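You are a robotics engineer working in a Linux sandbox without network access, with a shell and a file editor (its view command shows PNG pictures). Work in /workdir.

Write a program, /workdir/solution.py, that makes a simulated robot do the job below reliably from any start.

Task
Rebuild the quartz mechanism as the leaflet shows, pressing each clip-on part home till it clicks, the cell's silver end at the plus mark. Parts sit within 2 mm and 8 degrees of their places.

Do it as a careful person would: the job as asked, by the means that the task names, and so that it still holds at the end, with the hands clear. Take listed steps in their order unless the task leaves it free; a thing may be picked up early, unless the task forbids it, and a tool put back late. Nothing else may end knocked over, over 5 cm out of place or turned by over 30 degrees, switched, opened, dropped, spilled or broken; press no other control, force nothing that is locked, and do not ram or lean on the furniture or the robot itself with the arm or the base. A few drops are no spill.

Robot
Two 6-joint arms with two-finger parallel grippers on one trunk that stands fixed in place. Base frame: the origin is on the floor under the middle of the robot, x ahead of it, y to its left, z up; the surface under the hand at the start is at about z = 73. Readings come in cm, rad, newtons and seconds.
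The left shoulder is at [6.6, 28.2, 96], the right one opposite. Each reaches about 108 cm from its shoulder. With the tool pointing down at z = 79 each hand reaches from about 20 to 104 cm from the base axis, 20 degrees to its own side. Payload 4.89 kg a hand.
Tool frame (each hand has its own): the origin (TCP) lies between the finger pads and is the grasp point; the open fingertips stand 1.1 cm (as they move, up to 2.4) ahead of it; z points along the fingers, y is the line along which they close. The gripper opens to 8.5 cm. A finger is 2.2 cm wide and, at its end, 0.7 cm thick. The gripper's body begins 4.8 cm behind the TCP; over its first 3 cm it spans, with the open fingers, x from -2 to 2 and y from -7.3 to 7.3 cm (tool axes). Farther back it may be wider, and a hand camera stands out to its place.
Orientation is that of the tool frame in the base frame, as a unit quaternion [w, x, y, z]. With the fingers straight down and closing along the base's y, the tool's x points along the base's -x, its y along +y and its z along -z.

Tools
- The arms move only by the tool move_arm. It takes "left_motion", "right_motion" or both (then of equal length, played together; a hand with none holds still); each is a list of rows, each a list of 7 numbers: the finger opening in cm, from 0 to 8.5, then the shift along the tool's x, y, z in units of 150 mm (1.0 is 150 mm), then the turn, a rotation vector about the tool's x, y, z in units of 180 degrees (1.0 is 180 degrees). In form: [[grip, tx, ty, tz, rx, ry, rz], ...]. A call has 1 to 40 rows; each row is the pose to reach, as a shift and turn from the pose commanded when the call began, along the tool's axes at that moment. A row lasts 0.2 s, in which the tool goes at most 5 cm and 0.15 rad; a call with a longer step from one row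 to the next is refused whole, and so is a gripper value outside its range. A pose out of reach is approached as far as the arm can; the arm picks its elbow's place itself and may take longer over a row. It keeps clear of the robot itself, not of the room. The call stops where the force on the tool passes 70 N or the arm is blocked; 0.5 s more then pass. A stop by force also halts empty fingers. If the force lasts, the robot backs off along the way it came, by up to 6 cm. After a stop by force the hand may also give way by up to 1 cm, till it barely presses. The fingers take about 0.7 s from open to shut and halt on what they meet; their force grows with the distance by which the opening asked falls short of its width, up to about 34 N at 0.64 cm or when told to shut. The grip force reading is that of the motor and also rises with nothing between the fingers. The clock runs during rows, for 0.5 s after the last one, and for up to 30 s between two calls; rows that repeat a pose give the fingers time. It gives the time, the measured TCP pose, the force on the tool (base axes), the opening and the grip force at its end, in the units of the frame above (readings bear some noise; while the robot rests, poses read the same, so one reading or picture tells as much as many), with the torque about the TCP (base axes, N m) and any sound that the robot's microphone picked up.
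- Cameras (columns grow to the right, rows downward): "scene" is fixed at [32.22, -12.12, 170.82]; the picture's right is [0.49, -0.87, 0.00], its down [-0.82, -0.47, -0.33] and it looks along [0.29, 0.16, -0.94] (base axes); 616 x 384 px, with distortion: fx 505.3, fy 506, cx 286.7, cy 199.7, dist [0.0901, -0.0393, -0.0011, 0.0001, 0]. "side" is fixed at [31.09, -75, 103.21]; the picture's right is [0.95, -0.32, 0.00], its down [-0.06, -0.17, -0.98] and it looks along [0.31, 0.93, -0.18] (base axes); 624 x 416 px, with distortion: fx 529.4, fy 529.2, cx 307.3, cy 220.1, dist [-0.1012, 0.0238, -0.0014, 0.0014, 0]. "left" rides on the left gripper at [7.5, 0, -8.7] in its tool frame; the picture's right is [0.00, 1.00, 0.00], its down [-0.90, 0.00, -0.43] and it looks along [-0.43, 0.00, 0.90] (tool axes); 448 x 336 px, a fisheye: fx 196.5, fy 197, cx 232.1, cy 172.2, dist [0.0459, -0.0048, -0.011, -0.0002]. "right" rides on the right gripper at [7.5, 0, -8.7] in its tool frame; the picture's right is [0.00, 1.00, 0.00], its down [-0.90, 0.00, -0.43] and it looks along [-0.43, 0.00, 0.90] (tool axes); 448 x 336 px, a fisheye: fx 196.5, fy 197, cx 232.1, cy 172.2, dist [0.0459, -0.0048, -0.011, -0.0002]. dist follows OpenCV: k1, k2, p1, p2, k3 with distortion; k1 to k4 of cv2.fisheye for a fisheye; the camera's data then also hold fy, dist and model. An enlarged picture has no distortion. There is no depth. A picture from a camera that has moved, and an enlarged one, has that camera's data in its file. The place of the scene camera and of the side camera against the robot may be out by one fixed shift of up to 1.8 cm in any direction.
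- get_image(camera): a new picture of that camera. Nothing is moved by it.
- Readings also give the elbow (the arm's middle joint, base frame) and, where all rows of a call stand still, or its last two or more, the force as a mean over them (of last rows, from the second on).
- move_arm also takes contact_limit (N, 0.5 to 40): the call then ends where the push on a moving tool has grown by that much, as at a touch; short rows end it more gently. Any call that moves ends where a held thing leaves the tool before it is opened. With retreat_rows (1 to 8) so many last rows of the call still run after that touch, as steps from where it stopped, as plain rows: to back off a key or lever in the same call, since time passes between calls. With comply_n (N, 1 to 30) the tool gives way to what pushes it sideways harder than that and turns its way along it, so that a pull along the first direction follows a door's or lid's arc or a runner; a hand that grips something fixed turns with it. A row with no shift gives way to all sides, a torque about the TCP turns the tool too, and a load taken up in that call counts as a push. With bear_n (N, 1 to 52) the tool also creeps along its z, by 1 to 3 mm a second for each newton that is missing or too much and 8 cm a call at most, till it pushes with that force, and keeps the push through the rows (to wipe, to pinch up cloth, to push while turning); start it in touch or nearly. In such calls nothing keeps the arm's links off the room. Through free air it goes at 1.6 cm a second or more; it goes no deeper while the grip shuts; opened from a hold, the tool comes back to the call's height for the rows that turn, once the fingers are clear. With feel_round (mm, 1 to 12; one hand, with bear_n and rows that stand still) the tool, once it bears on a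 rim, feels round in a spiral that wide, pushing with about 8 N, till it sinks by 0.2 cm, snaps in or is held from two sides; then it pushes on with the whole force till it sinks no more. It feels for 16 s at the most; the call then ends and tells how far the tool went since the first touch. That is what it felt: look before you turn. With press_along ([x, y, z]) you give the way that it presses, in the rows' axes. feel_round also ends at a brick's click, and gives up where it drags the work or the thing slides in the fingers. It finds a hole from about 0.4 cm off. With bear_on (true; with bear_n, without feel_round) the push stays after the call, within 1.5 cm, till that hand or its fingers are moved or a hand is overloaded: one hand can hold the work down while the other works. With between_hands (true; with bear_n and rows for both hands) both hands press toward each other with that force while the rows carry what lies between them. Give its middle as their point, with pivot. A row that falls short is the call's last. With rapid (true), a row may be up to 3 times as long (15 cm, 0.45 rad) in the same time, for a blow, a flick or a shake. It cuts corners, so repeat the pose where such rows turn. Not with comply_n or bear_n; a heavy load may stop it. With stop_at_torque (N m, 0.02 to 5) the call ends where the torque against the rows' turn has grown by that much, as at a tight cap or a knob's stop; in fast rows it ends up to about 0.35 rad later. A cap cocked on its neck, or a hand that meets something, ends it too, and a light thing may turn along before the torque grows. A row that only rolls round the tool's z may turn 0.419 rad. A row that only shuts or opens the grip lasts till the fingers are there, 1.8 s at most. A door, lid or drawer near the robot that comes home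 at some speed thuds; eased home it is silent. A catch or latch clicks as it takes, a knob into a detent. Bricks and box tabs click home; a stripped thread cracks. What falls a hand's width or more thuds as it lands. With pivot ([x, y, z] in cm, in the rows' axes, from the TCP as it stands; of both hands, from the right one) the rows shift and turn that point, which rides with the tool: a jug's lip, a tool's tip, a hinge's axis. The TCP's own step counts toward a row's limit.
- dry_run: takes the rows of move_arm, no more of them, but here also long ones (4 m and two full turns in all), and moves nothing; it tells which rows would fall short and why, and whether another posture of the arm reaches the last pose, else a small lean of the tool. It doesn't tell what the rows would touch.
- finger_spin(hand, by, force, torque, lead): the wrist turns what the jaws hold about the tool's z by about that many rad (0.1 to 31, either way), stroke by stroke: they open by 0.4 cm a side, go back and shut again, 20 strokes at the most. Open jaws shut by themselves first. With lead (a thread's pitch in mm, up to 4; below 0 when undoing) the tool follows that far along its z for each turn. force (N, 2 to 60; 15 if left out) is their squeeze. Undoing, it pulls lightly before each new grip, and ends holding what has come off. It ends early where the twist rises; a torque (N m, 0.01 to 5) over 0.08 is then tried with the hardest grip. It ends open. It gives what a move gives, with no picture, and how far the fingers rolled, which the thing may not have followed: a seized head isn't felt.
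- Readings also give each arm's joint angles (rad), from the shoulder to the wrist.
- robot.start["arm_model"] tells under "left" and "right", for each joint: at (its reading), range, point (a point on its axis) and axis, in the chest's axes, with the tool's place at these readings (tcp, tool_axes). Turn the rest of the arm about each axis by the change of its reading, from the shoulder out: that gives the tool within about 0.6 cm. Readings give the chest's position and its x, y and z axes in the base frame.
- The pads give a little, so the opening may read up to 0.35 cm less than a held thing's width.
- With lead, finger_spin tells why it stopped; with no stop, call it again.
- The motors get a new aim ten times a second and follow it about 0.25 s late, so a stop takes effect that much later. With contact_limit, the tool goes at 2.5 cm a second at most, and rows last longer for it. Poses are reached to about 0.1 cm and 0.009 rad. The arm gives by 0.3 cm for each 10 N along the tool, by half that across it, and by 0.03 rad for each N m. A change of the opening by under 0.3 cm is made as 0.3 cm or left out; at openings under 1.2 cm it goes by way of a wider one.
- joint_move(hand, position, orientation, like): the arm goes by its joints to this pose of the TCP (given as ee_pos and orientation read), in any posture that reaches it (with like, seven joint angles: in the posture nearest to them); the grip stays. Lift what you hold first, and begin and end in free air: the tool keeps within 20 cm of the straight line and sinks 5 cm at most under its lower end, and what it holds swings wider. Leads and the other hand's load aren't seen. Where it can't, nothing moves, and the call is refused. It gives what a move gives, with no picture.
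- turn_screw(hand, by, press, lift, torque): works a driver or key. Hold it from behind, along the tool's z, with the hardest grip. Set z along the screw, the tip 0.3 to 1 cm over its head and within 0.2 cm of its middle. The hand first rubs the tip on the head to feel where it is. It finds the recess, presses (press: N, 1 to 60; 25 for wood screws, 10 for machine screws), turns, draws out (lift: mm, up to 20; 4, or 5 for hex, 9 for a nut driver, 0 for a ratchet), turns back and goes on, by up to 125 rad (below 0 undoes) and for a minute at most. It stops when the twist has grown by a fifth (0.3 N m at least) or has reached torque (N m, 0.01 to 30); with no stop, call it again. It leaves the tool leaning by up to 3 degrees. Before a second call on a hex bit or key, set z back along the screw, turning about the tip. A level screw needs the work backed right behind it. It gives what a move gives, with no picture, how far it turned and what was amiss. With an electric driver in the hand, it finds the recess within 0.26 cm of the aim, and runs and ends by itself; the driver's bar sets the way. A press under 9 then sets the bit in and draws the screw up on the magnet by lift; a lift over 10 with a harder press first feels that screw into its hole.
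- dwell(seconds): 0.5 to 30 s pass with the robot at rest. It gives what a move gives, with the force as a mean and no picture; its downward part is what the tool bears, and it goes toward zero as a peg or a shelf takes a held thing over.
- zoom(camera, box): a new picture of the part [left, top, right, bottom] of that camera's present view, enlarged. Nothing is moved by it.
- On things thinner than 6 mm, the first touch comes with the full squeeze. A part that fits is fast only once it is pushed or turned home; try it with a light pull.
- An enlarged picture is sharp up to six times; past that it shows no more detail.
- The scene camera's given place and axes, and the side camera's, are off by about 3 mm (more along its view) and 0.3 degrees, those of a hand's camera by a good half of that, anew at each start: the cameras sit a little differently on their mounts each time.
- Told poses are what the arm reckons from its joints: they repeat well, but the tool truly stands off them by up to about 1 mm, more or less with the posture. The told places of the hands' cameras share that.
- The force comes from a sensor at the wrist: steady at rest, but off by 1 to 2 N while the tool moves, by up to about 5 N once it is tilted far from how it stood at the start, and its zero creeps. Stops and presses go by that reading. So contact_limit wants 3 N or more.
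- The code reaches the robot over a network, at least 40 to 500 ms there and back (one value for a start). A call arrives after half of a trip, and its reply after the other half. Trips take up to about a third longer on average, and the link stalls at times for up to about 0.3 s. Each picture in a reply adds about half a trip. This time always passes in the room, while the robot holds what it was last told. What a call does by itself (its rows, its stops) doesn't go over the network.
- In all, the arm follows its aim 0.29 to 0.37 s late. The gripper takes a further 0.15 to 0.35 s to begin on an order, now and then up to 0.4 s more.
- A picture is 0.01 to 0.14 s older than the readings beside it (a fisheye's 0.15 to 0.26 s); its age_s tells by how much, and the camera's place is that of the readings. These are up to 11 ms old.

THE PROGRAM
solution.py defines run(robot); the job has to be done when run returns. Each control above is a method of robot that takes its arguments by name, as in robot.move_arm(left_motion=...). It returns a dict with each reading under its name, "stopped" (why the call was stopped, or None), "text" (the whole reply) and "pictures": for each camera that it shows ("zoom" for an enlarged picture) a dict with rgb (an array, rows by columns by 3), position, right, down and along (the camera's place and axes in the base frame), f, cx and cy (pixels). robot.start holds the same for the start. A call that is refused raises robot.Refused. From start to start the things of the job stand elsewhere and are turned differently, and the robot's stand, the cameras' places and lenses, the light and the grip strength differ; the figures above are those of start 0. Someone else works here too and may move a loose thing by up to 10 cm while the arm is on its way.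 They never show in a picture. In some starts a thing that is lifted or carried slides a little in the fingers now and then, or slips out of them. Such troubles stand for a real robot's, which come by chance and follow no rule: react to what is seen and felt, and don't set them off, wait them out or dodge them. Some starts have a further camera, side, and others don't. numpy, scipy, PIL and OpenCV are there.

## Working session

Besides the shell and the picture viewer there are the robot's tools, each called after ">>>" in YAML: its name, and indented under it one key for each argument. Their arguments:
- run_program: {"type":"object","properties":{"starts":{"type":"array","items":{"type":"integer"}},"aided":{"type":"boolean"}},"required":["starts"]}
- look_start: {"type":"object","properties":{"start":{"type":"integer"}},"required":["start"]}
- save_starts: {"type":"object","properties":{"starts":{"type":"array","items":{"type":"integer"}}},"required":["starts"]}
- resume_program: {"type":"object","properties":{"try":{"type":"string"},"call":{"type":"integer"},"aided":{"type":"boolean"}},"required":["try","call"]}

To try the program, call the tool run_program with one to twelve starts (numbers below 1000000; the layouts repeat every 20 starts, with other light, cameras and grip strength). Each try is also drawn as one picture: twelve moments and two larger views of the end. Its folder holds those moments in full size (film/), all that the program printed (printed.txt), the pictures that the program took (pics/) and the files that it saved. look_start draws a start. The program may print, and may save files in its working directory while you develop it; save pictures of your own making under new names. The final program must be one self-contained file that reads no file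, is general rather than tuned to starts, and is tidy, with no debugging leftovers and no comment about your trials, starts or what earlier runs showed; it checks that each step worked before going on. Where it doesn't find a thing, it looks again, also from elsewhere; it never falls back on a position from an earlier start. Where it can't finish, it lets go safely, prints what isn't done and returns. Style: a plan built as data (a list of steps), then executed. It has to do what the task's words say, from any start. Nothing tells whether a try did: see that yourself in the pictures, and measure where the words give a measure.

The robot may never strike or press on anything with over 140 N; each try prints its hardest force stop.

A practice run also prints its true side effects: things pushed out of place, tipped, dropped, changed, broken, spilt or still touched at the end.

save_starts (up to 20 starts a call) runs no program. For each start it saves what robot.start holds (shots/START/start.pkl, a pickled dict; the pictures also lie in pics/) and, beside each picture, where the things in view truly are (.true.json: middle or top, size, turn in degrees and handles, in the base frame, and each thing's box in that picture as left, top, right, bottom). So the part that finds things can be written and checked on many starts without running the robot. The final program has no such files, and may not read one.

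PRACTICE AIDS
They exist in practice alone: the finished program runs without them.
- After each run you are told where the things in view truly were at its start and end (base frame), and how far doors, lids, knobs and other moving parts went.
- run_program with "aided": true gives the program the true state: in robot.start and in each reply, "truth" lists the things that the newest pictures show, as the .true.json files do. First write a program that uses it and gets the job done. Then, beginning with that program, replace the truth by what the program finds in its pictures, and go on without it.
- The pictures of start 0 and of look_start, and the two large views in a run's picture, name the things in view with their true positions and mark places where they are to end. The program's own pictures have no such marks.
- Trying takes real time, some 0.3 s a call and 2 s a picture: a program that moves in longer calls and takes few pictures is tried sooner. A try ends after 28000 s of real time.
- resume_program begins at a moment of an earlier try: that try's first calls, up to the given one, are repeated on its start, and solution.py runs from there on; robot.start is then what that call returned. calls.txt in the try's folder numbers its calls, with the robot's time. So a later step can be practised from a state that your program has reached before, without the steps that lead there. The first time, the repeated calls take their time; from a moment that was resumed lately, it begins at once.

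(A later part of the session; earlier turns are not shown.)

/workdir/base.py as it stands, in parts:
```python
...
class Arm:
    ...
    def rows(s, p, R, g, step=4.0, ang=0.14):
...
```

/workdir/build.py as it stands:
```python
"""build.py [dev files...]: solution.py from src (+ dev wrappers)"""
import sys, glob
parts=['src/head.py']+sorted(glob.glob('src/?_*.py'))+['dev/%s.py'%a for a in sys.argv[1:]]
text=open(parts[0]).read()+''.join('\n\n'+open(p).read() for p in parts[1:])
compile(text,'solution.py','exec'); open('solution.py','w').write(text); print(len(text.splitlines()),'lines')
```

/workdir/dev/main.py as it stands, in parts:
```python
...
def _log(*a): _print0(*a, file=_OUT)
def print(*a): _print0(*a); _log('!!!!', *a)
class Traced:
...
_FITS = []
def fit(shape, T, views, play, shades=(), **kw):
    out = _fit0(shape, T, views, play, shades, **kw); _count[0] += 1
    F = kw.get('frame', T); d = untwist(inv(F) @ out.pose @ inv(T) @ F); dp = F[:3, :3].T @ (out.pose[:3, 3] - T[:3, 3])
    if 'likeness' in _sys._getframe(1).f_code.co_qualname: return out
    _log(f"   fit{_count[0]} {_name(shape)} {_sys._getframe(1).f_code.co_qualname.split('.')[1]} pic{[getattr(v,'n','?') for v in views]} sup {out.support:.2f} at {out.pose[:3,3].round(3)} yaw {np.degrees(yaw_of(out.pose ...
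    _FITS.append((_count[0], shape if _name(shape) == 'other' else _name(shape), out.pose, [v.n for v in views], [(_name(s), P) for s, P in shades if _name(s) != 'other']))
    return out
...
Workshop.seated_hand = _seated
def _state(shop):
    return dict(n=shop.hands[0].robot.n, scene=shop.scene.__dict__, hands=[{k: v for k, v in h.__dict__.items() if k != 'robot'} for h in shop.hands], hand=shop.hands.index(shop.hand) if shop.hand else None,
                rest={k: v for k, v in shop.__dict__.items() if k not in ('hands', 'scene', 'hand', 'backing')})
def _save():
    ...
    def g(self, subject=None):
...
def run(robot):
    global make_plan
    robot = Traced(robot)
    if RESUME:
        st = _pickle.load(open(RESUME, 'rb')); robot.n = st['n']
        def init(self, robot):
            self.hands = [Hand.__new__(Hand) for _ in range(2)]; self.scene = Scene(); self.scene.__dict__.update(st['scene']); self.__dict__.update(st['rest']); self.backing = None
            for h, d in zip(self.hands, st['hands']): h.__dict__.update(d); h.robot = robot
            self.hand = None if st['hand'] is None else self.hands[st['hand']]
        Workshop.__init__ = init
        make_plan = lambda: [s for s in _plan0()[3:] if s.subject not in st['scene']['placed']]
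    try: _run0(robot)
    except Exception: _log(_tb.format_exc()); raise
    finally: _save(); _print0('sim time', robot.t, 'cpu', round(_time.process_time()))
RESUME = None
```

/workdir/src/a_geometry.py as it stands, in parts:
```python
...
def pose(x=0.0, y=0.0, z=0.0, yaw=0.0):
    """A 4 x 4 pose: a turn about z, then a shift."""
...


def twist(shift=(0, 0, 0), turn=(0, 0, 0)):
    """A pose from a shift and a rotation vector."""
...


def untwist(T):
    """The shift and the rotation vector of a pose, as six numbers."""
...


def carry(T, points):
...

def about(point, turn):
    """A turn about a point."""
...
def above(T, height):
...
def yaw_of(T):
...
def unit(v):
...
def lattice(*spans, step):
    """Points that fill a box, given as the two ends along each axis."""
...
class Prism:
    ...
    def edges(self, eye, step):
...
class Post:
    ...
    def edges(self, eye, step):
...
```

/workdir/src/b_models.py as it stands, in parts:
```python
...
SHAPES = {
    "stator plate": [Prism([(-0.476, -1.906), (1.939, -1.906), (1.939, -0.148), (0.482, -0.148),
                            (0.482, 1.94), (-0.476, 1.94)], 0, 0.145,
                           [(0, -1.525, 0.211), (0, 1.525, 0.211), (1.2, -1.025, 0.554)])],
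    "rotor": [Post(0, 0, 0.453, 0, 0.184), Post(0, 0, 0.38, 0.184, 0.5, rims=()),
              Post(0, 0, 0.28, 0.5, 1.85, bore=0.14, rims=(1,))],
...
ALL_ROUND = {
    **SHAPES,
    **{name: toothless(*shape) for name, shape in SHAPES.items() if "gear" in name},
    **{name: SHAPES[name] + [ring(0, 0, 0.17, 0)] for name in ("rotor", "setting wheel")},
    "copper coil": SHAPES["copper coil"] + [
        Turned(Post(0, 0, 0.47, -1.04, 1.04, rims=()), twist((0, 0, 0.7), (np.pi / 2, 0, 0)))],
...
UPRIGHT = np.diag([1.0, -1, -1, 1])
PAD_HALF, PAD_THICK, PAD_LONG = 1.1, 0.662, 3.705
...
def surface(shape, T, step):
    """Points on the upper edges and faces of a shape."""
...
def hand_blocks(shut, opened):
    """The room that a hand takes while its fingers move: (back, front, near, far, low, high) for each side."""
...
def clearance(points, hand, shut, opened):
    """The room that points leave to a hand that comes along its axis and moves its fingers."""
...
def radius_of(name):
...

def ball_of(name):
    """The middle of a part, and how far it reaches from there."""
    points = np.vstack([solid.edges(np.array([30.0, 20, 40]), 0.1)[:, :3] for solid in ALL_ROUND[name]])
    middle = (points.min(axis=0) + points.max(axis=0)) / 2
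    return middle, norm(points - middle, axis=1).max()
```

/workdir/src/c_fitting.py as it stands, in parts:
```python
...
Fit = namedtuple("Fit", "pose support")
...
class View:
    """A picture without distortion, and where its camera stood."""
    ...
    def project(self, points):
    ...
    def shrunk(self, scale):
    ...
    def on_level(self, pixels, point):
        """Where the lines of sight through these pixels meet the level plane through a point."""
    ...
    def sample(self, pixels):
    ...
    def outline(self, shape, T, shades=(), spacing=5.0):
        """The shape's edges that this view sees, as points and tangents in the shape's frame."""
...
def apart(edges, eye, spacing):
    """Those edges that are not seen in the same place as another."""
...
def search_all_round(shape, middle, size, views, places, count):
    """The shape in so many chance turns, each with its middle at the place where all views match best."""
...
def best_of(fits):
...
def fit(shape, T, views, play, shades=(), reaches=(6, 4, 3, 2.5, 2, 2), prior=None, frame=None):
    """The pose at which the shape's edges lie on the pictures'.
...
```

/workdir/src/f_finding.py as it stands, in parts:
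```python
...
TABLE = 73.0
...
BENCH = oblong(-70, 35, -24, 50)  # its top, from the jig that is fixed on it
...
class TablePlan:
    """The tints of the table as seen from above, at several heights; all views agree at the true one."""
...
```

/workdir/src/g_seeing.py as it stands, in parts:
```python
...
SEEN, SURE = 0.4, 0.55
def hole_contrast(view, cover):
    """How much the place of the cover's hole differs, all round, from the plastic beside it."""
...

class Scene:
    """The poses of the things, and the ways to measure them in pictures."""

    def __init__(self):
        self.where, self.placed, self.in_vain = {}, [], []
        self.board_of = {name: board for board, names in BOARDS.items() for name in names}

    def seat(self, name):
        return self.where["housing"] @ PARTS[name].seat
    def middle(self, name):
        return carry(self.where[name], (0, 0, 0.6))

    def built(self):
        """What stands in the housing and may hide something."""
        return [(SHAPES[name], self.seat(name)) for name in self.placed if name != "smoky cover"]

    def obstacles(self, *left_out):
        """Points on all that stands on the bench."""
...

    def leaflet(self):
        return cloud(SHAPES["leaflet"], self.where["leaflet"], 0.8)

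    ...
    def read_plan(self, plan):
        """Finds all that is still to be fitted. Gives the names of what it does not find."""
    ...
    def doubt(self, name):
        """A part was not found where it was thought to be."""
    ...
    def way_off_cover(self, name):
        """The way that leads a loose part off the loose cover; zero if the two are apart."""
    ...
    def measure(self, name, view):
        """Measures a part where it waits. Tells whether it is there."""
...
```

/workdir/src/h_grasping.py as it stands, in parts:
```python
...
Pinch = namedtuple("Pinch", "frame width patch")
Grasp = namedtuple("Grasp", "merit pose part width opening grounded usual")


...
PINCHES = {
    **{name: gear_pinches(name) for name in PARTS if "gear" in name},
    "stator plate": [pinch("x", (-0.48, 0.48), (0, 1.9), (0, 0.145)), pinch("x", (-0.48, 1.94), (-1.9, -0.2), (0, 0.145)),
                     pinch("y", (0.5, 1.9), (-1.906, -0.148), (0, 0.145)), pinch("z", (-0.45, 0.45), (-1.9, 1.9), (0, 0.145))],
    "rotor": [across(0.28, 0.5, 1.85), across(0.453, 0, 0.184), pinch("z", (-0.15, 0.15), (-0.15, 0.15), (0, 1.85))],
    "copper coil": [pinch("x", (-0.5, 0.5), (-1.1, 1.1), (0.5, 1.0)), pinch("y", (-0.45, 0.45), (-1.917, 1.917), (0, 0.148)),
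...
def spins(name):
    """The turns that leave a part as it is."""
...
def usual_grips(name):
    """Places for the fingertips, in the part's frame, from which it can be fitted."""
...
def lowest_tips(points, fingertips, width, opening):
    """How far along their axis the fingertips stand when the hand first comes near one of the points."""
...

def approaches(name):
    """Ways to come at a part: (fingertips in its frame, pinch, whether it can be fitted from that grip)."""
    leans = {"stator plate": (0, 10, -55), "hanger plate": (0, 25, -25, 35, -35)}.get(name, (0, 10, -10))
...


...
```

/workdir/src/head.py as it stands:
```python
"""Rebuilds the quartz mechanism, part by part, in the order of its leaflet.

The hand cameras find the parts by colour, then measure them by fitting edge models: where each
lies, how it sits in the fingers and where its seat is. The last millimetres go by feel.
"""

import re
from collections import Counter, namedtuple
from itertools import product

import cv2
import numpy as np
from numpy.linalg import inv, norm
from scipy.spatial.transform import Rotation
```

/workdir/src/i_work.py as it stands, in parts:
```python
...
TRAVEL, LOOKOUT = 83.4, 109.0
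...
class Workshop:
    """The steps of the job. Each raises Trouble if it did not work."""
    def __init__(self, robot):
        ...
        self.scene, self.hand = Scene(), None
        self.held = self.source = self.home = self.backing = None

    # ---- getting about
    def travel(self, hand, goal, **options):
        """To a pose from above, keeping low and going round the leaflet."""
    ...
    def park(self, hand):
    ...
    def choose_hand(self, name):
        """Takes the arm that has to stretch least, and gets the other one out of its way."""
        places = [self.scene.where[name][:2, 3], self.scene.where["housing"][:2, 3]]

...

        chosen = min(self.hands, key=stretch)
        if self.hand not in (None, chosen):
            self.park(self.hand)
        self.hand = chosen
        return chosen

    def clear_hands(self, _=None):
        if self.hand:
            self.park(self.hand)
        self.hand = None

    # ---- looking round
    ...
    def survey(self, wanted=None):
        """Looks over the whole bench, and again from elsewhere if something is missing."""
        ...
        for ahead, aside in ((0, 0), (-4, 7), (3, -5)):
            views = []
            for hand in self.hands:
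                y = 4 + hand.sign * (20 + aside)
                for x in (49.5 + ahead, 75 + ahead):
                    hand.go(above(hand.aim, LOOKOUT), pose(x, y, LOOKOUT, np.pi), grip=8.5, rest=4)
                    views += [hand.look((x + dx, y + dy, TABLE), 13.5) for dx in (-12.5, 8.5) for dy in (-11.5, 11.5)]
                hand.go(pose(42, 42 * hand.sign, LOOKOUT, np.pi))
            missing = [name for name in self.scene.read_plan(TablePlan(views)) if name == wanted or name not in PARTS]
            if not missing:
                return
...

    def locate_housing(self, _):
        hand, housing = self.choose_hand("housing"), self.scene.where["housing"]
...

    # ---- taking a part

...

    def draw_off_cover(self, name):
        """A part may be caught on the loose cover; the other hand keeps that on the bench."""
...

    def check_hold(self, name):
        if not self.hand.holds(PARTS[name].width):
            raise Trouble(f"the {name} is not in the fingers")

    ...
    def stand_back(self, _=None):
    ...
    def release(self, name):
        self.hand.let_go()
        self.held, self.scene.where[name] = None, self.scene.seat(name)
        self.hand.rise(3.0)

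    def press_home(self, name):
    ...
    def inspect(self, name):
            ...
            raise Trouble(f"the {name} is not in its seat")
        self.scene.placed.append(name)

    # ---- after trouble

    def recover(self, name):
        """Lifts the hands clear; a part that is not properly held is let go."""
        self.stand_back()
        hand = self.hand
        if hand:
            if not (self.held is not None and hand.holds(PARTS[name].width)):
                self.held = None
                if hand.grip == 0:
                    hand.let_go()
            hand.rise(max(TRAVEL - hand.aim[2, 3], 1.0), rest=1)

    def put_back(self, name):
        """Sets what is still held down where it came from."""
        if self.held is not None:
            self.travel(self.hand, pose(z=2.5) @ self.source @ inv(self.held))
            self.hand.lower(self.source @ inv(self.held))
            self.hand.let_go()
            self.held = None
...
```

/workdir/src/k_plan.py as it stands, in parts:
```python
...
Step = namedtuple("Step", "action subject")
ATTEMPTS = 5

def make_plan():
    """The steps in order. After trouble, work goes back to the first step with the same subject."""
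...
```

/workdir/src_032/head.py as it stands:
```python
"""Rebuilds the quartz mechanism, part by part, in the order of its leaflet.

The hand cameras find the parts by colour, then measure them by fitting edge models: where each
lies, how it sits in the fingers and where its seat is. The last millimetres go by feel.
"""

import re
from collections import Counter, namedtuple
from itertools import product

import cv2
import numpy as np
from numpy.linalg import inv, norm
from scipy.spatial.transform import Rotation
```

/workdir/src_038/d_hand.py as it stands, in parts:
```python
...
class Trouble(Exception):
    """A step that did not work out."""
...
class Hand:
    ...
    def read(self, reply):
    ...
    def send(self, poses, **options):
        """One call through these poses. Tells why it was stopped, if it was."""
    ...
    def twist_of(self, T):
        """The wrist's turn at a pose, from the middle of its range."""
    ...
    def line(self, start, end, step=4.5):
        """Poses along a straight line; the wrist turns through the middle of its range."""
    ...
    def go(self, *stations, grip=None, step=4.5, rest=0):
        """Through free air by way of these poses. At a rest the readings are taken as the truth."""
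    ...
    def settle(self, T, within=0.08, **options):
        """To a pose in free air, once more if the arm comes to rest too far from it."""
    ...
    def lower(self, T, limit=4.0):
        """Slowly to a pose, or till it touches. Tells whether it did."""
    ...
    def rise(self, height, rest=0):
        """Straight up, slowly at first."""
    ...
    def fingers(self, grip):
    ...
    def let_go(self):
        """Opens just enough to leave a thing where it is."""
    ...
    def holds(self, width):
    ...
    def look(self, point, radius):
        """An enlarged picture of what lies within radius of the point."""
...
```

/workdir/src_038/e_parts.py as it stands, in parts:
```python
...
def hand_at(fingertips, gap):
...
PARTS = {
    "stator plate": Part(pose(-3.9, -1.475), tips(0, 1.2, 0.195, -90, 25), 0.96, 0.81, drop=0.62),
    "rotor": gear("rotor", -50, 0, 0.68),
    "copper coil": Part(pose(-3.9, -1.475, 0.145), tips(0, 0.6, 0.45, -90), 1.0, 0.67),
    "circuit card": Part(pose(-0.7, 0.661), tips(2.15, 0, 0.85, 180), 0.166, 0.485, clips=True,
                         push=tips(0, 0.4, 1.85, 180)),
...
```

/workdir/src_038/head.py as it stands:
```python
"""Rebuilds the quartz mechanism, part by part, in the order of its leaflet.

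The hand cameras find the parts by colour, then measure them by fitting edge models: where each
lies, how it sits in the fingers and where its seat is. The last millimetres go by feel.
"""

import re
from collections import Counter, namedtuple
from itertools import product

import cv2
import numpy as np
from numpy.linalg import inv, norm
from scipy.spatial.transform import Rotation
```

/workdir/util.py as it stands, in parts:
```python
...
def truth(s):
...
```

```bash
cd /workdir
python3 - <<'E'
p='src/h_grasping.py'; s=open(p).read()
s=s.replace('''Grasp = namedtuple("Grasp", "merit pose part width opening grounded usual")
''','''# pose: the hand's. held: the part's pose in it. way: where the hand comes from. usual: the part can
# be fitted from this grip. grounded: the pads slide on what it lies on. erects: they stand it up.
Grasp = namedtuple("Grasp", "merit pose held width opening way usual grounded erects", defaults=(True, False, False))

# Which side of a part belongs on top when it lies on the table, if not its own top.
BACKS = {"circuit card": (0, 1, 0), "silver contact": (-1, 0, 0), "gold contact": (1, 0, 0)}
LEANS = np.array([twist(turn=(0, pitch, 0)) @ twist(turn=(roll, 0, 0))
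                  for pitch in np.radians(range(-66, 43, 6)) for roll in np.radians(range(-42, 43, 6))])
''')
a=s.index('def approaches')
s=s[:a]+'''def in_reach(hand, fingertips):
    wrist = carry(fingertips, (0, 0, 26.6))
    return abs(hand.twist_of(fingertips)) < 2.75 and norm(wrist[:2] - hand.pivot) < 90


def usual_ways(name):
    """Ways to come at a part so that it can be fitted: (fingertips in its frame, pinch)."""
    leans = {"stator plate": (0, 10, -55), "hanger plate": (0, 25, -25, 35, -35)}.get(name, (0, 10, -10))
    return [(grip @ twist(turn=(0, lean, 0)), PINCHES[name][0])
            for grip, lean in product(usual_grips(name), np.radians(leans))]


def other_ways(name):
    ways = []
    for block, side, lean in product(PINCHES[name], (0, np.pi), np.radians(range(0, 360, 12))):
        T = block.frame @ pose(yaw=side) @ twist(turn=(0, lean, 0))
        x = carry(inv(T), block.patch)[:, 0]
        ways += [(T @ pose(aside), block) for aside in np.arange(x.min() - 0.8, x.max() + 0.9, 0.32)]
    return ways


def grasps(name, T, others, hand, usual):
    """The grasps for a part at this pose among the points of other things."""
    points = np.vstack([surface(ALL_ROUND[name], T, 0.12), others])
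    for spin, (grip, block) in product(spins(name), usual_ways(name) if usual else other_ways(name)):
        fingertips = T @ spin @ grip
        if fingertips[2, 2] < 0.66 or fingertips[2, 0] < -0.6 or not in_reach(hand, fingertips):
            continue
        x, _, z = carry(inv(grip), block.patch).T
        x, z = x[np.abs(x) < PAD_HALF - 0.03], z[np.abs(x) < PAD_HALF - 0.03]
        for opening in (min(block.width + more, 8.5) for more in (0.9, 0.5)) if len(x) else ():
            lowest = lowest_tips(points, fingertips, block.width, opening)
            wanted = [0] if usual else z.max() - np.array([0.45, 0.8, 1.3])
            for level in set(np.maximum(wanted, lowest + 0.08)):
                grounded = level < lowest + 0.1 and z.max() - level < 0.3
                level = lowest if grounded else level
                bite, gripped = z.max() - level, np.column_stack([x, z])[z > level]
                if bite > (0.04 if abs(fingertips[2, 0]) > 0.35 else 0.22):
                    merit = (2 * min(bite, 0.6) + 0.5 * min(norm(np.ptp(gripped, axis=0)), 1) + fingertips[2, 2]
                             + 0.6 * (opening - block.width) + 0.5 * min(level - lowest, 0.3))
                    grip_at = hand_at(grip @ pose(z=level), block.width)
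                    yield Grasp(merit, T @ spin @ grip_at, inv(grip_at), block.width, opening, fingertips[:3, 2],
                                usual, grounded)


def erecting_grasps(name, T, others, hand):
    """A slot plate that lies on its marked face stands up between pads that close on its foot and top."""
    if name in BACKS and (T[:3, :3] @ BACKS[name])[2] > 0.6:
        part, up = PARTS[name], np.array([0, 0, 1.0])
        standing = twist(turn=unit(np.cross(T[:3, 2], up)) * np.arccos(T[2, 2])) @ T
        standing[:3, 3] = *carry(T, (0, 0, 0.92))[:2], T[2, 3]
        fingertips = standing @ pose(z=-part.grip[2, 3]) @ part.grip
        for opening in (2.7, 2.3):
            if in_reach(hand, fingertips) and lowest_tips(others, fingertips, 0.1, opening) < 0.2:
                yield Grasp(opening, hand_at(fingertips, opening), inv(hand_at(part.grip, part.width)), part.width,
                            opening, up, True, True, True)


def laying(name, held, width):
    """The lean and height over the table at which a hand leaves a part most nearly upright, and a cost for it."""
    corners = np.vstack([list(product((back, front), (-far, far), (low, high)))
                         for back, front, _, far, low, high in hand_blocks(width, width + 1.2)])
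    ups = LEANS[:, 2, :3]
    hand_low = (corners @ ups.T).min(axis=0) - 0.1
    part_low = (cloud_of(name, held) @ ups.T).min(axis=0)
    tilt = np.arccos((ups @ held[:3, :3] @ BACKS.get(name, (0, 0, 1))).clip(-1, 1))
    costs = tilt + 0.5 * (part_low - hand_low).clip(0) + 0.15 * (1 - ups[:, 2])
    best = costs.argmin()
    return pose(z=-min(hand_low[best], part_low[best])) @ LEANS[best], costs[best]


def choose_grasp(name, T, others, hand, failed):
    """A grasp from which a part can be fitted, or else the one from which it can best be laid upright."""
    def merit(grasp):
        again = sum(norm(untwist(inv(old.pose) @ grasp.pose)) < 0.4 for old in failed)
        return grasp.merit - 0.7 * again - (0 if grasp.usual else 2 * laying(name, grasp.held, grasp.width)[1])

    usual = [*grasps(name, T, others, hand, True), *erecting_grasps(name, T, others, hand)]
    return max(usual or grasps(name, T, others, hand, False), key=merit, default=None)
'''
open(p,'w').write(s)

p='src/b_models.py'; s=open(p).read()
a=s.index('def ball_of')
s=s[:a]+'''EDGES = {name: np.vstack([solid.edges(np.array([30.0, 20, 40]), 0.1)[:, :3] for solid in shape])
         for name, shape in ALL_ROUND.items()}


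def cloud_of(name, T):
    return carry(T, EDGES[name])


def ball_of(name):
    """The middle of a part, and how far it reaches from there."""
    middle = (EDGES[name].min(axis=0) + EDGES[name].max(axis=0)) / 2
    return middle, norm(EDGES[name] - middle, axis=1).max()
'''
open(p,'w').write(s)

p='src/g_seeing.py'; s=open(p).read()
a=s.index('def locate'); b=s.index('class Scene')
s=s[:a]+'''class Changes:
    """What differs between two views from the same place."""

    def __init__(self, before, after):
        pixels = np.dstack(np.meshgrid(*map(np.arange, after.size)))
        old = np.log(before.sample(before.project(after.on_level(pixels, np.array([0, 0, TABLE + 1])))).clip(0) + 12)
        new = np.log(after.smooth + 12)
        new -= cv2.medianBlur(cv2.resize(new - old, (16, 16), interpolation=cv2.INTER_AREA), 5).mean(axis=(0, 1))
        beyond = np.maximum(new - cv2.dilate(old, np.ones((3, 3))), cv2.erode(old, np.ones((3, 3))) - new)
        self.view, self.image = after, np.clip((norm(beyond.clip(0), axis=2) - 0.05) / 0.15, 0, 1)
        self.image[pixels[..., 1] > after.finger_row] = 0

    def forget(self, points):
        """Makes less of the change where these points are seen."""
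        hull = cv2.convexHull(np.round(self.view.project(points)).astype(np.int32))
        region = cv2.dilate(cv2.fillConvexPoly(np.zeros_like(self.image), hull, 1), np.ones((7, 7)))
        self.image *= 1 - 0.8 * region

    def share(self, points):
        """The share of these points that are seen changed."""
        column, row = np.round(self.view.project(points).clip(0, self.view.size - 1)).astype(int).T
        return cv2.dilate(self.image, np.ones((3, 3)))[row, column].mean()

    def places(self, size, near):
        """The places where most has changed over a stretch of this size; nearness to a point counts too."""
        view, found = self.view, []
        scale = view.f / (view.eye[2] - TABLE)
        plan = view.on_level(np.dstack(np.meshgrid(*map(np.arange, view.size))), np.array([0, 0, TABLE + 1.2]))
        score = cv2.GaussianBlur(self.image, (0, 0), 0.6 * size * scale) / (1 + (norm(plan - near, axis=2) / 20) ** 2)
        while len(found) < 3 and score.max() > 0.02:
            found.append(plan[np.unravel_index(score.argmax(), score.shape)])
            score[norm(plan - found[-1], axis=2) < 1.5 * size + 1] = 0
        return found


def locate(name, views, around, changes, hints):
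    """The pose of a part that may lie any way up, about a place in plan or at one of the hinted poses."""
    shape, (middle, size) = ALL_ROUND[name], ball_of(name)
    rough, fine = ([view.shrunk(min(pixels * norm(view.eye - around) / view.f / size, 1)) for view in views]
                   for pixels in (24, 60))

    def refine(T, pictures):
        return fit(shape, T, pictures, [0.5] * 3 + [0.3] * 3, reaches=(4, 3, 3, 2, 2, 1.5), frame=T @ twist(middle))

    def evidence(found, pictures):
        T, points = found.pose, cloud_of(name, found.pose)
        seen = sum(len(apart(view.outline(shape, T, spacing=2), carry(inv(T), view.eye), size / 12))
                   for view in pictures)
        likely = (0.5 + changes.share(points)) * (1.1 if T[2, 2] > 0.95 else 1) * (points[:, 2].min() > TABLE - 0.3)
        return max(found.support - 0.3, 0.01) * seen * likely

    span, starts = np.arange(-1, 1, size / (16 + 8 * size)) * (1 + size / 2), []
    for low in (TABLE, TABLE + 2.3):
        places = np.array(list(product(around[0] + span, around[1] + span, np.arange(low, low + 2.3, size / 12))))
        count = 8000 if PARTS[name].teeth is None else 1200
        starts += [start.pose for start in search_all_round(shape, middle, size, rough, places, count)[:40]]
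    starts += [T for T in hints if norm(carry(T, middle)[:2] - around[:2]) < 1 + size]
    likely = sorted((refine(T, rough) for T in starts), key=lambda found: -evidence(found, rough))
    flips = [about(middle, np.pi * axis) for axis in np.vstack([np.zeros(3), np.eye(3)])]
    T, support = max((refine(refine(found.pose @ flip, rough).pose, fine) for found in likely[:8] for flip in flips),
                     key=lambda found: evidence(found, fine))
    if name in ("hanger plate", "smoky cover") and T[2, 2] < 0:
        T = T @ flips[2]
    if name == "smoky cover":
        T = max((T, T @ flips[3]), key=lambda P: sum(hole_contrast(view, P) for view in views))
    return Fit(T, support)


'''+s[b:]
s=s.replace('''    def leaflet(self):''','''    def surroundings(self, name):
        """Points on the table and on all other things: close together near a part, sparser farther off."""
        middle, size = ball_of(name)
        x, y, _ = carry(self.where[name], middle)
        found = []
        for step, reach in ((0.12, size + 2.5), (0.8, 25)):
            table = lattice((x - reach, x + reach), (y - reach, y + reach), (TABLE, TABLE), step=step)
            points = np.vstack([table, *(surface(SHAPES[other], T, 0.8 if other == "leaflet" else step)
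                                         for other, T in self.where.items() if other != name)])
            points = points[norm(points[:, :2] - (x, y), axis=1) < reach]
            found.append(points[np.unique(np.round(1.5 * points / step), axis=0, return_index=True)[1]])
        return np.vstack(found)

    def leaflet(self):''')
open(p,'w').write(s)

p='src/i_work.py'; s=open(p).read()
s=s.replace('''        self.held = self.source = self.home = self.backing = None
''','''        self.held = self.grasp = self.home = self.backing = None
        self.before = self.source = self.astray = None
        self.failed, self.strikes = [], 0
''')
s=s.replace('''            views = []
            for hand in self.hands:
                y = 4 + hand.sign * (20 + aside)
                for x in (49.5 + ahead, 75 + ahead):
                    hand.go(above(hand.aim, LOOKOUT), pose(x, y, LOOKOUT, np.pi), grip=8.5, rest=4)
                    views += [hand.look((x + dx, y + dy, TABLE), 13.5) for dx in (-12.5, 8.5) for dy in (-11.5, 11.5)]
                hand.go(pose(42, 42 * hand.sign, LOOKOUT, np.pi))
            missing = [name for name in self.scene.read_plan(TablePlan(views)) if name == wanted or name not in PARTS]
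''','''            cameras = [], []
            for hand, views in zip(self.hands, cameras):
                y = 4 + hand.sign * (20 + aside)
                for x in (49.5 + ahead, 75 + ahead):
                    hand.go(above(hand.aim, LOOKOUT), pose(x, y, LOOKOUT, np.pi), grip=8.5, rest=4)
                    views += [hand.look((x + dx, y + dy, TABLE), 13.5) for dx in (-12.5, 8.5) for dy in (-11.5, 11.5)]
                hand.go(pose(42, 42 * hand.sign, LOOKOUT, np.pi))
            missing = self.scene.read_plan(TablePlan(*cameras))
            missing = [name for name in missing if name == wanted or name not in PARTS]
''')
a=s.index('    # ---- taking a part'); b=s.index('    def draw_off_cover')
s=s[:a]+'''    def overlook(self, hand, point):
        """One wide view of the bench from over a point."""
        self.travel(hand, pose(*point[:2], LOOKOUT, np.pi), grip=8.5, rest=4)
        return hand.look((*point[:2], TABLE), 27)

    # ---- taking a part

    def usual_grasp(self, name):
        """The best grasp from straight above for a part that waits in its place, and the room it leaves."""
        part, T, hand = PARTS[name], self.scene.where[name], self.hand
        turns = np.radians(range(0, 360, 10)) - yaw_of(T) if part.teeth is not None else [0]
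        grips = [hand_at(pose(yaw=turn) @ grip, part.width) for grip in usual_grips(name) for turn in turns]
        T = T if name == "red cell" else pose(*T[:3, 3], yaw_of(T))
        near, leaflet = self.scene.obstacles(name, self.scene.board_of.get(name)), self.scene.leaflet()
        near, pull = near[norm(near[:, :2] - T[:2, 3], axis=1) < 12], self.scene.way_off_cover(name)
        found = []
        for grip, opening in product(grips, (min(part.width + more, 8.5) for more in (1.0, 0.6))):
            P = T @ grip
            room = min(clearance(near, P, part.width, opening), clearance(leaflet, P, 0, 3) - 1, 0.6)
            wrist, firmness = abs(hand.twist_of(P)), 2 * abs(P[:3, 1] @ pull) - P[2, 3]
            merit = min(room, 4 * room - 0.6) + 0.4 * opening + firmness - 0.1 * wrist - 5 * (wrist > 2.85)
            found.append((Grasp(merit, P, inv(grip), part.width, opening, np.array([0, 0, 1.0])), room))
        return max(found, key=lambda pair: pair[0].merit)

    def planned_grasp(self, name):
        scene = self.scene
        return choose_grasp(name, scene.where[name], scene.surroundings(name), self.hand, self.failed)

    def sight(self, name):
        """Notes how the bench looks, goes over a part and measures it; surveys the bench again if it is gone."""
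        scene = self.scene
        for _ in range(3):
            if name in scene.where:
                hand, midway = self.choose_hand(name), (scene.middle(name) + scene.middle("housing")) / 2
                self.before = hand, midway, self.overlook(hand, midway)
                for higher in (0, 1.5):
                    hover = above(pose(z=2.5) @ self.usual_grasp(name)[0].pose, TABLE + 7.6)
                    self.travel(hand, pose(z=higher) @ hover, grip=8.5 if PARTS[name].width > 2 else 3.0, rest=3)
                    if scene.measure(name, hand.look(scene.middle(name), radius_of(name) + 1.5 + higher)):
                        self.source, self.failed = scene.where[name], []
                        grasp, room = self.usual_grasp(name)
                        return room < 0.05 and self.planned_grasp(name) or grasp
                scene.doubt(name)
            self.survey(name)
        raise Trouble(f"the {name} is not to be found")

    def track_down(self, name):
        """Finds a part that has gone astray, by what has changed on the bench, and measures how it lies."""
        scene, (hand, midway, before), size = self.scene, self.before, ball_of(name)[1]
        changes, found = Changes(before, self.overlook(self.switch_to(hand), midway)), []
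        changes.forget(cloud_of(name, self.source))
        for place in [*changes.places(size, self.astray), self.astray]:
            scene.where[name] = twist(place)
            views = self.close_views(self.choose_hand(name), place, size + 2)
            if len(views) > 1:
                found.append(locate(name, views, place, changes, [self.source, scene.seat(name)]))
                if found[-1].support > SURE:
                    break
        if not found or best_of(found).support < SEEN:
            del scene.where[name]
            raise Trouble(f"the {name} is not to be found")
        scene.where[name] = best_of(found).pose
        grasp = self.planned_grasp(name)
        if not grasp:
            raise Trouble(f"there is no room to take the {name}")
        return grasp

    def close_views(self, hand, point, radius):
        """Views of a place from three sides."""
        views = []
        for heading in np.radians([130, 180, 230, 270, 90]):
            T = pose(*point[:2], TABLE + 9.8, heading)
            if len(views) < 3 and in_reach(hand, T) and clearance(self.scene.leaflet(), T, 0, 8.5) > 0.5:
                self.travel(hand, T, grip=8.5, rest=3)
                views.append(hand.look(point, radius))
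        return views

    def take(self, name):
        """A part that can't be gripped for fitting as it lies is first laid upright on bare wood."""
        for _ in range(5):
            if self.held is None:
                self.pick(name, self.sight(name) if self.astray is None else self.track_down(name))
            if self.grasp.usual:
                return
            self.lay_down(name)
        raise Trouble(f"the {name} does not come to lie upright")

    def reach_for(self, name, grasp):
        """Brings the open fingers round a part."""
        hand, P, way = self.hand, grasp.pose, grasp.way
        hover, ready = twist(max((TABLE + 7.6 - P[2, 3]) / way[2], 2.5) * way) @ P, twist(1.3 * way) @ P
        if norm(untwist(inv(hand.aim) @ hover) / (12, 12, 12, 1, 1, 1)) > 0.3:
            self.travel(hand, hover)
        hand.go(hover, grip=grasp.opening)
        if hover[2, 3] - ready[2, 3] > 1.6 and hand.lower(ready):
            raise Trouble(f"the way down to the {name} is blocked")
        hand.settle(ready, 0.1)
        touched = hand.lower(P)
        if touched and hand.at[2, 3] > P[2, 3] + 0.2:
            raise Trouble(f"the fingers met something over the {name}")
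        if grasp.grounded:
            if touched or hand.lower(pose(z=-0.35) @ P, 3.0):
                hand.send([pose(z=-0.03 if grasp.erects else -0.15) @ hand.aim] * 3)
        elif abs(hand.at[2, 3] - P[2, 3]) > 0.08:
            hand.send([pose(z=np.clip(P[2, 3] - hand.at[2, 3], -0.2, 0.2)) @ hand.aim] * 2)

    def pick(self, name, grasp):
        part, hand, scene = PARTS[name], self.hand, self.scene
        self.astray, self.grasp, self.strikes = scene.middle(name), grasp, 0
        self.failed.append(grasp)
        self.reach_for(name, grasp)
        hand.fingers(0)
        if not hand.holds(grasp.width):
            raise Trouble(f"the fingers missed the {name}")
        held = twist(carry(inv(hand.at), grasp.pose[:3, 3]) * (1, 0, 1)) @ grasp.held
        if grasp.erects:
            hand.let_go()
            hand.settle(pose(z=part.grip[2, 3]) @ hand.at, step=0.3)
            hand.fingers(0)
            held = grasp.held
        self.draw_off_cover(name)
        self.held, hand.clicked = held @ part.hang if grasp.usual else held, False
        hand.rise(2.5)
        self.check_hold(name)
        self.stand_back()
        scene.board_of.pop(name, None)
        del scene.where[name]

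    def lay_down(self, name):
        """Lays the held part on bare wood, as upright as the hand can lean."""
        hand, scene, (_, midway, _) = self.hand, self.scene, self.before
        lean, things = laying(name, self.held, self.grasp.width)[0], np.vstack([scene.obstacles(name), scene.leaflet()])
        middle, size = ball_of(name)
        lean = twist(-carry(lean @ self.held, middle) * (1, 1, 0)) @ lean

        def merit(T):
            spot = carry(T @ self.held, middle)
            free = min(norm(things[::5, :2] - spot[:2], axis=1).min() - size, 8)
            return free + 3 * min(clearance(things[::5], T, 0, 8.5), 2) - 0.1 * norm(spot[:2] - midway[:2])

        poses = [pose(x, y, TABLE, heading) @ lean for heading in np.radians([130, 180, 230])
                 for x, y, _ in midway + lattice((-18, 18), (-18, 18), (0, 0), step=3) if x > 40]
        T = max((T for T in poses if in_reach(hand, T) and hand.sign * T[1, 3] > -12
                 and scene.on_bench(carry(T @ self.held, middle))), key=merit)
        self.travel(hand, pose(z=2.5) @ T)
        hand.lower(T, 3.0)
        self.held, self.astray = None, carry(hand.at @ self.held, middle)
        hand.fingers(min(hand.gap + 1.2, 8.5))
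        hand.go(pose(z=0.1) @ hand.aim @ pose(z=2), hand.aim @ pose(z=6), step=1.0)

'''+s[b:]
s=s.replace('''        if not self.hand.holds(PARTS[name].width):
            raise Trouble(f"the {name} is not in the fingers")''','''        if not self.hand.holds(self.grasp.width):
            raise Trouble(f"the {name} is not in the fingers")''')
s=s.replace('''        chosen = min(self.hands, key=stretch)
        if self.hand not in (None, chosen):
            self.park(self.hand)
        self.hand = chosen
        return chosen

    def clear_hands(self, _=None):
        if self.hand:
            self.park(self.hand)
        self.hand = None
''','''        return self.switch_to(min(self.hands, key=stretch))

    def switch_to(self, hand):
        if self.hand not in (None, hand):
            self.park(self.hand)
        self.hand = hand
        return hand

    def clear_hands(self, _=None):
        self.switch_to(None)
''').replace('"""Takes the arm that has to stretch least, and gets the other one out of its way."""','"""Takes the arm that has to stretch least; the other one gets out of its way."""')
s=s.replace('''        self.held, self.scene.where[name] = None, self.scene.seat(name)
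''','''        self.held, self.scene.where[name] = None, self.scene.seat(name)
        self.astray = self.scene.middle(name)
''').replace('''        self.scene.placed.append(name)
''','''        self.scene.placed.append(name)
        self.astray = None
''')
a=s.index('    def recover')
s=s[:a]+'''    def recover(self, name):
        """Lifts the hands clear. A part that is not properly held is let go; a grip that keeps failing is given up."""
        self.stand_back()
        hand = self.hand
        if self.held is not None:
            self.astray, self.strikes = carry(hand.at @ self.held, ball_of(name)[0]), self.strikes + 1
            self.grasp = self.grasp._replace(usual=self.grasp.usual and self.strikes < 3)
            self.held = self.held if hand.holds(self.grasp.width) else None
        if hand:
            if self.held is None and hand.grip == 0:
                hand.let_go()
            hand.rise(max(TRAVEL - hand.aim[2, 3], 1.0), rest=1)

    def put_back(self, name):
        if self.held is not None:
            self.lay_down(name)
'''
open(p,'w').write(s)

p='src/g_seeing.py'; s=open(p).read()
s=s.replace('''        return carry(self.where[name], (0, 0, 0.6))
''','''        return carry(self.where[name], (0, 0, 0.6))

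    def on_bench(self, point):
        """Whether a point lies well within the bench's top."""
        place = carry(inv(self.where["housing"]), point)[:2]
        return ((place > BENCH.min(axis=0) + 9) & (place < BENCH.max(axis=0) - 9)).all()
''')
open(p,'w').write(s)
E
sed -i 's/ATTEMPTS = 5/ATTEMPTS = 8/' src/k_plan.py; python3 build.py main; grep -h "" shots/0/pics/000_scene.true.json | head -c 600; python3 - <<'E'
from off import *
for s in range(20):
    T=truth(s); h=[t for k,t in T.items() if 'jig' in k or 'base' in k or 'housing' in k]
    print(s,[(t['name'],t['centre'][:2]) for t in h], 'minx',min(t['centre'][0] for k,t in T.items() if k in PARTS),'y',min(t['centre'][1] for k,t in T.items() if k in PARTS),max(t['centre'][1] for k,t in T.items() if k in PARTS))
E
```

```text
2039 lines
{"time_s": 0.0, "things": [{"name": "stator plate", "centre": [68.3, -16.7, 75.0], "size": [2.4, 3.8, 0.2], "yaw": -89.0, "tilt": 0, "foot_top_z": [74.9, 75.1], "box": [388, 218, 403, 240]}, {"name": "copper coil", "centre": [61.8, -6.7, 75.5], "size": [1.0, 3.8, 1.2], "yaw": -89.0, "tilt": 0, "foot_top_z": [74.9, 76.1], "box": [330, 223, 344, 242]}, {"name": "rotor", "centre": [56.8, 2.9, 73.9], "size": [0.9, 0.9, 1.9], "yaw": -164.0, "tilt": 0, "foot_top_z": [73.0, 74.9], "box": [280, 230, 285, 236]}, {"name": "white gear", "centre": [57.9, -0.3, 73.8], "size": [2.3, 2.3, 1.6], "yaw": 29.0, 0 [] minx 42.0 y -21.8 31.6
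1 [] minx 34.6 y -26.9 37.5
2 [] minx 33.8 y -26.5 29.5
3 [] minx 44.5 y -27.5 28.8
4 [] minx 31.7 y -22.3 39.4
5 [] minx 58.6 y -22.0 38.7
6 [] minx 46.6 y -23.0 40.5
7 [] minx 55.0 y -30.4 34.1
8 [] minx 43.5 y -22.6 33.9
9 [] minx 39.3 y -16.1 37.3
10 [] minx 51.9 y -31.8 25.0
11 [] minx 34.8 y -26.1 37.9
12 [] minx 45.1 y -27.2 38.3
13 [] minx 49.9 y -22.2 40.2
14 [] minx 40.7 y -18.3 39.5
15 [] minx 36.3 y -31.9 28.8
16 [] minx 53.0 y -23.3 31.2
17 [] minx 32.8 y -35.6 21.5
18 [] minx 54.4 y -27.9 33.3
19 [] minx 37.6 y -22.1 37.7
```

```bash
cd /workdir; python3 - <<'E'
p='dev/main.py'; s=open(p).read()
s=s.replace("""    if 'likeness' in _sys._getframe(1).f_code.co_qualname: return out""","""    if any(k in _sys._getframe(1).f_code.co_qualname for k in ('likeness', 'locate.')): return out""")
s=s.replace("def _state(shop):","""_locate0 = locate
def locate(name, views, around, changes, hints):
    t0 = _time.process_time(); f = _locate0(name, views, around, changes, hints); T = f.pose; c = carry(T, ball_of(name)[0])
    t = next((t for t in _ROBOT[0].truth or [] if t['name'] == name), None)
    _log('   LOCATE', name, 'pics', [v.n for v in views], 'around', around.round(1), 'sup', round(f.support, 2), 'share', round(float(changes.share(cloud_of(name, T))), 2), 'at', c.round(2), 'tilt', round(np.degrees(np.arccos(T[2, 2].clip(-1, 1)))), 'TRUE', t and (t['centre'], t['tilt']), f'{_time.process_time() - t0:.0f}s')
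    _FITS.append((-views[0].n, name, T, [v.n for v in views], [])); _save()
    return f
_places0 = Changes.places
def _places(self, size, near):
    out = _places0(self, size, near); _log('   PLACES pic', self.view.n, [list(map(float, p[:2].round(1))) for p in out], 'near', near.round(1)); cv2.imwrite(f'chg{self.view.n}.png', 255 * self.image); return out
Changes.places = _places
_choose0 = choose_grasp
def choose_grasp(name, T, others, hand, failed):
    t0 = _time.process_time(); g = _choose0(name, T, others, hand, failed)
    _log('   GRASP', name, g and f'merit {g.merit:.2f} w {g.width:.2f} op {g.opening:.2f} usual {g.usual} grounded {g.grounded} erects {g.erects} at {g.pose[:3, 3].round(2)} head {np.degrees(yaw_of(g.pose)):.0f} pitch {np.degrees(np.arcsin(-g.pose[2, 0])):.0f} roll {np.degrees(np.arcsin(g.pose[2, 1])):.0f} lay {laying(name, g.held, g.width)[1]:.2f}', f'{_time.process_time() - t0:.0f}s')
    return g
_lay0 = Workshop.lay_down
def _lay(self, name):
    L, cost = laying(name, self.held, self.grasp.width); P = L @ self.held
    _log(f'   LAY {name} cost {cost:.2f} pitch {np.degrees(np.arcsin(-L[2, 0])):.0f} roll {np.degrees(np.arcsin(L[2, 1])):.0f} tilt {np.degrees(np.arccos((P[:3, :3] @ BACKS.get(name, (0, 0, 1)))[2])):.0f} drop {cloud_of(name, P)[:, 2].min():.2f}'); return _lay0(self, name)
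Workshop.lay_down = _lay
_ROBOT = []
def _state(shop):""")
s=s.replace("""if k not in ('hands', 'scene', 'hand', 'backing')})""","""if k not in ('hands', 'scene', 'hand', 'backing', 'before')},
                before=shop.before and (shop.hands.index(shop.before[0]), shop.before[1], {k: v for k, v in shop.before[2].__dict__.items() if k not in ('shades', 'maps')}))""")
s=s.replace("rest={k: v for k, v in shop.__dict__.items() if","rest={k: tuple(v) if isinstance(v, Grasp) else [tuple(g) for g in v] if k == 'failed' else v for k, v in shop.__dict__.items() if")
s=s.replace("""            self.hand = None if st['hand'] is None else self.hands[st['hand']]
""","""            self.hand = None if st['hand'] is None else self.hands[st['hand']]
            self.grasp = self.grasp and Grasp(*self.grasp); self.failed = [Grasp(*g) for g in self.failed]; self.before = None
            if st['before']:
                v = View.__new__(View); v.__dict__.update(st['before'][2], shades=[], maps={}); self.before = self.hands[st['before'][0]], st['before'][1], v
""")
s=s.replace("    robot = Traced(robot)\n    if RESUME","    robot = Traced(robot); _ROBOT.append(robot)\n    if RESUME")
open(p,'w').write(s)
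E
cat > dev/e5.py <<'E'
# every chosen part is let fall once on its way; a part that is given up is skipped
import random as _random
DROPS = None
_rnd, _todo, _now = _random.Random(), set(), [None]
_travel0 = Workshop.travel
def _travel(self, h, goal, **o):
    step = _sys._getframe(1).f_code.co_name; name = _sys._getframe(1).f_locals.get('name')
    if step in ('examine', 'line_up') and name in _todo and (step == 'line_up' or _rnd.random() < .6):
        _todo.discard(name); width = self.grasp.width
        h.go(above(h.aim, TRAVEL)); rows = h.line(h.aim, above(goal, TRAVEL), 2.0); k = max(int(_rnd.uniform(.15, 1) * len(rows)) - 2, 0); rows = rows[:k + 5]; rows += rows[-1:] * 3
        steps = [untwist(UPRIGHT @ inv(h.aim) @ T @ UPRIGHT) for T in rows]
        rep = h.robot.move_arm(**{h.side + '_motion': [[float(v) for v in (0 if i < k else min(width + .6, 8.5), *s[:3] / 15, *s[3:] / np.pi)] for i, s in enumerate(steps)]})
        h.read(rep); h.aim = h.at if rep['stopped'] else rows[-1]; h.grip = min(width + .6, 8.5)
        raise Trouble('DROPPED')
    return _travel0(self, h, goal, **o)
Workshop.travel = _travel
def _run0(robot):
    _rnd.seed(int(robot.start['pictures']['left']['f'] * 1000) + SEED); _todo.update(DROPS or _rnd.sample(list(PARTS), COUNT))
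    shop, plan, failures, index = Workshop(robot), make_plan(), Counter(), 0
    def attempt(action, subject):
        try: getattr(shop, action)(subject); return True
        except (Trouble, robot.Refused) as trouble: _log('!!!!', f"{action} ({subject}): {trouble}"); return False
        except Exception: _log('!!!! CRASH', _tb.format_exc()); failures[subject] += 2; return False
    while index < len(plan):
        action, subject = plan[index]
        if subject == LAST and action == 'take': break
        if attempt(action, subject): index += 1; continue
        failures[subject] += 1; attempt('recover', subject); subjects = [s.subject for s in plan]
        if failures[subject] >= 6:
            attempt('put_back', subject); print('GAVE UP', subject); shop.astray = shop.held = None; shop.scene.board_of.pop(subject, None)
            index = len(plan) - subjects[::-1].index(subject)
        else: index = subjects.index(subject)
    attempt('clear_hands', None)
SEED, COUNT, LAST = 0, 8, None
E
python3 build.py main e5
```

```text
2101 lines
```

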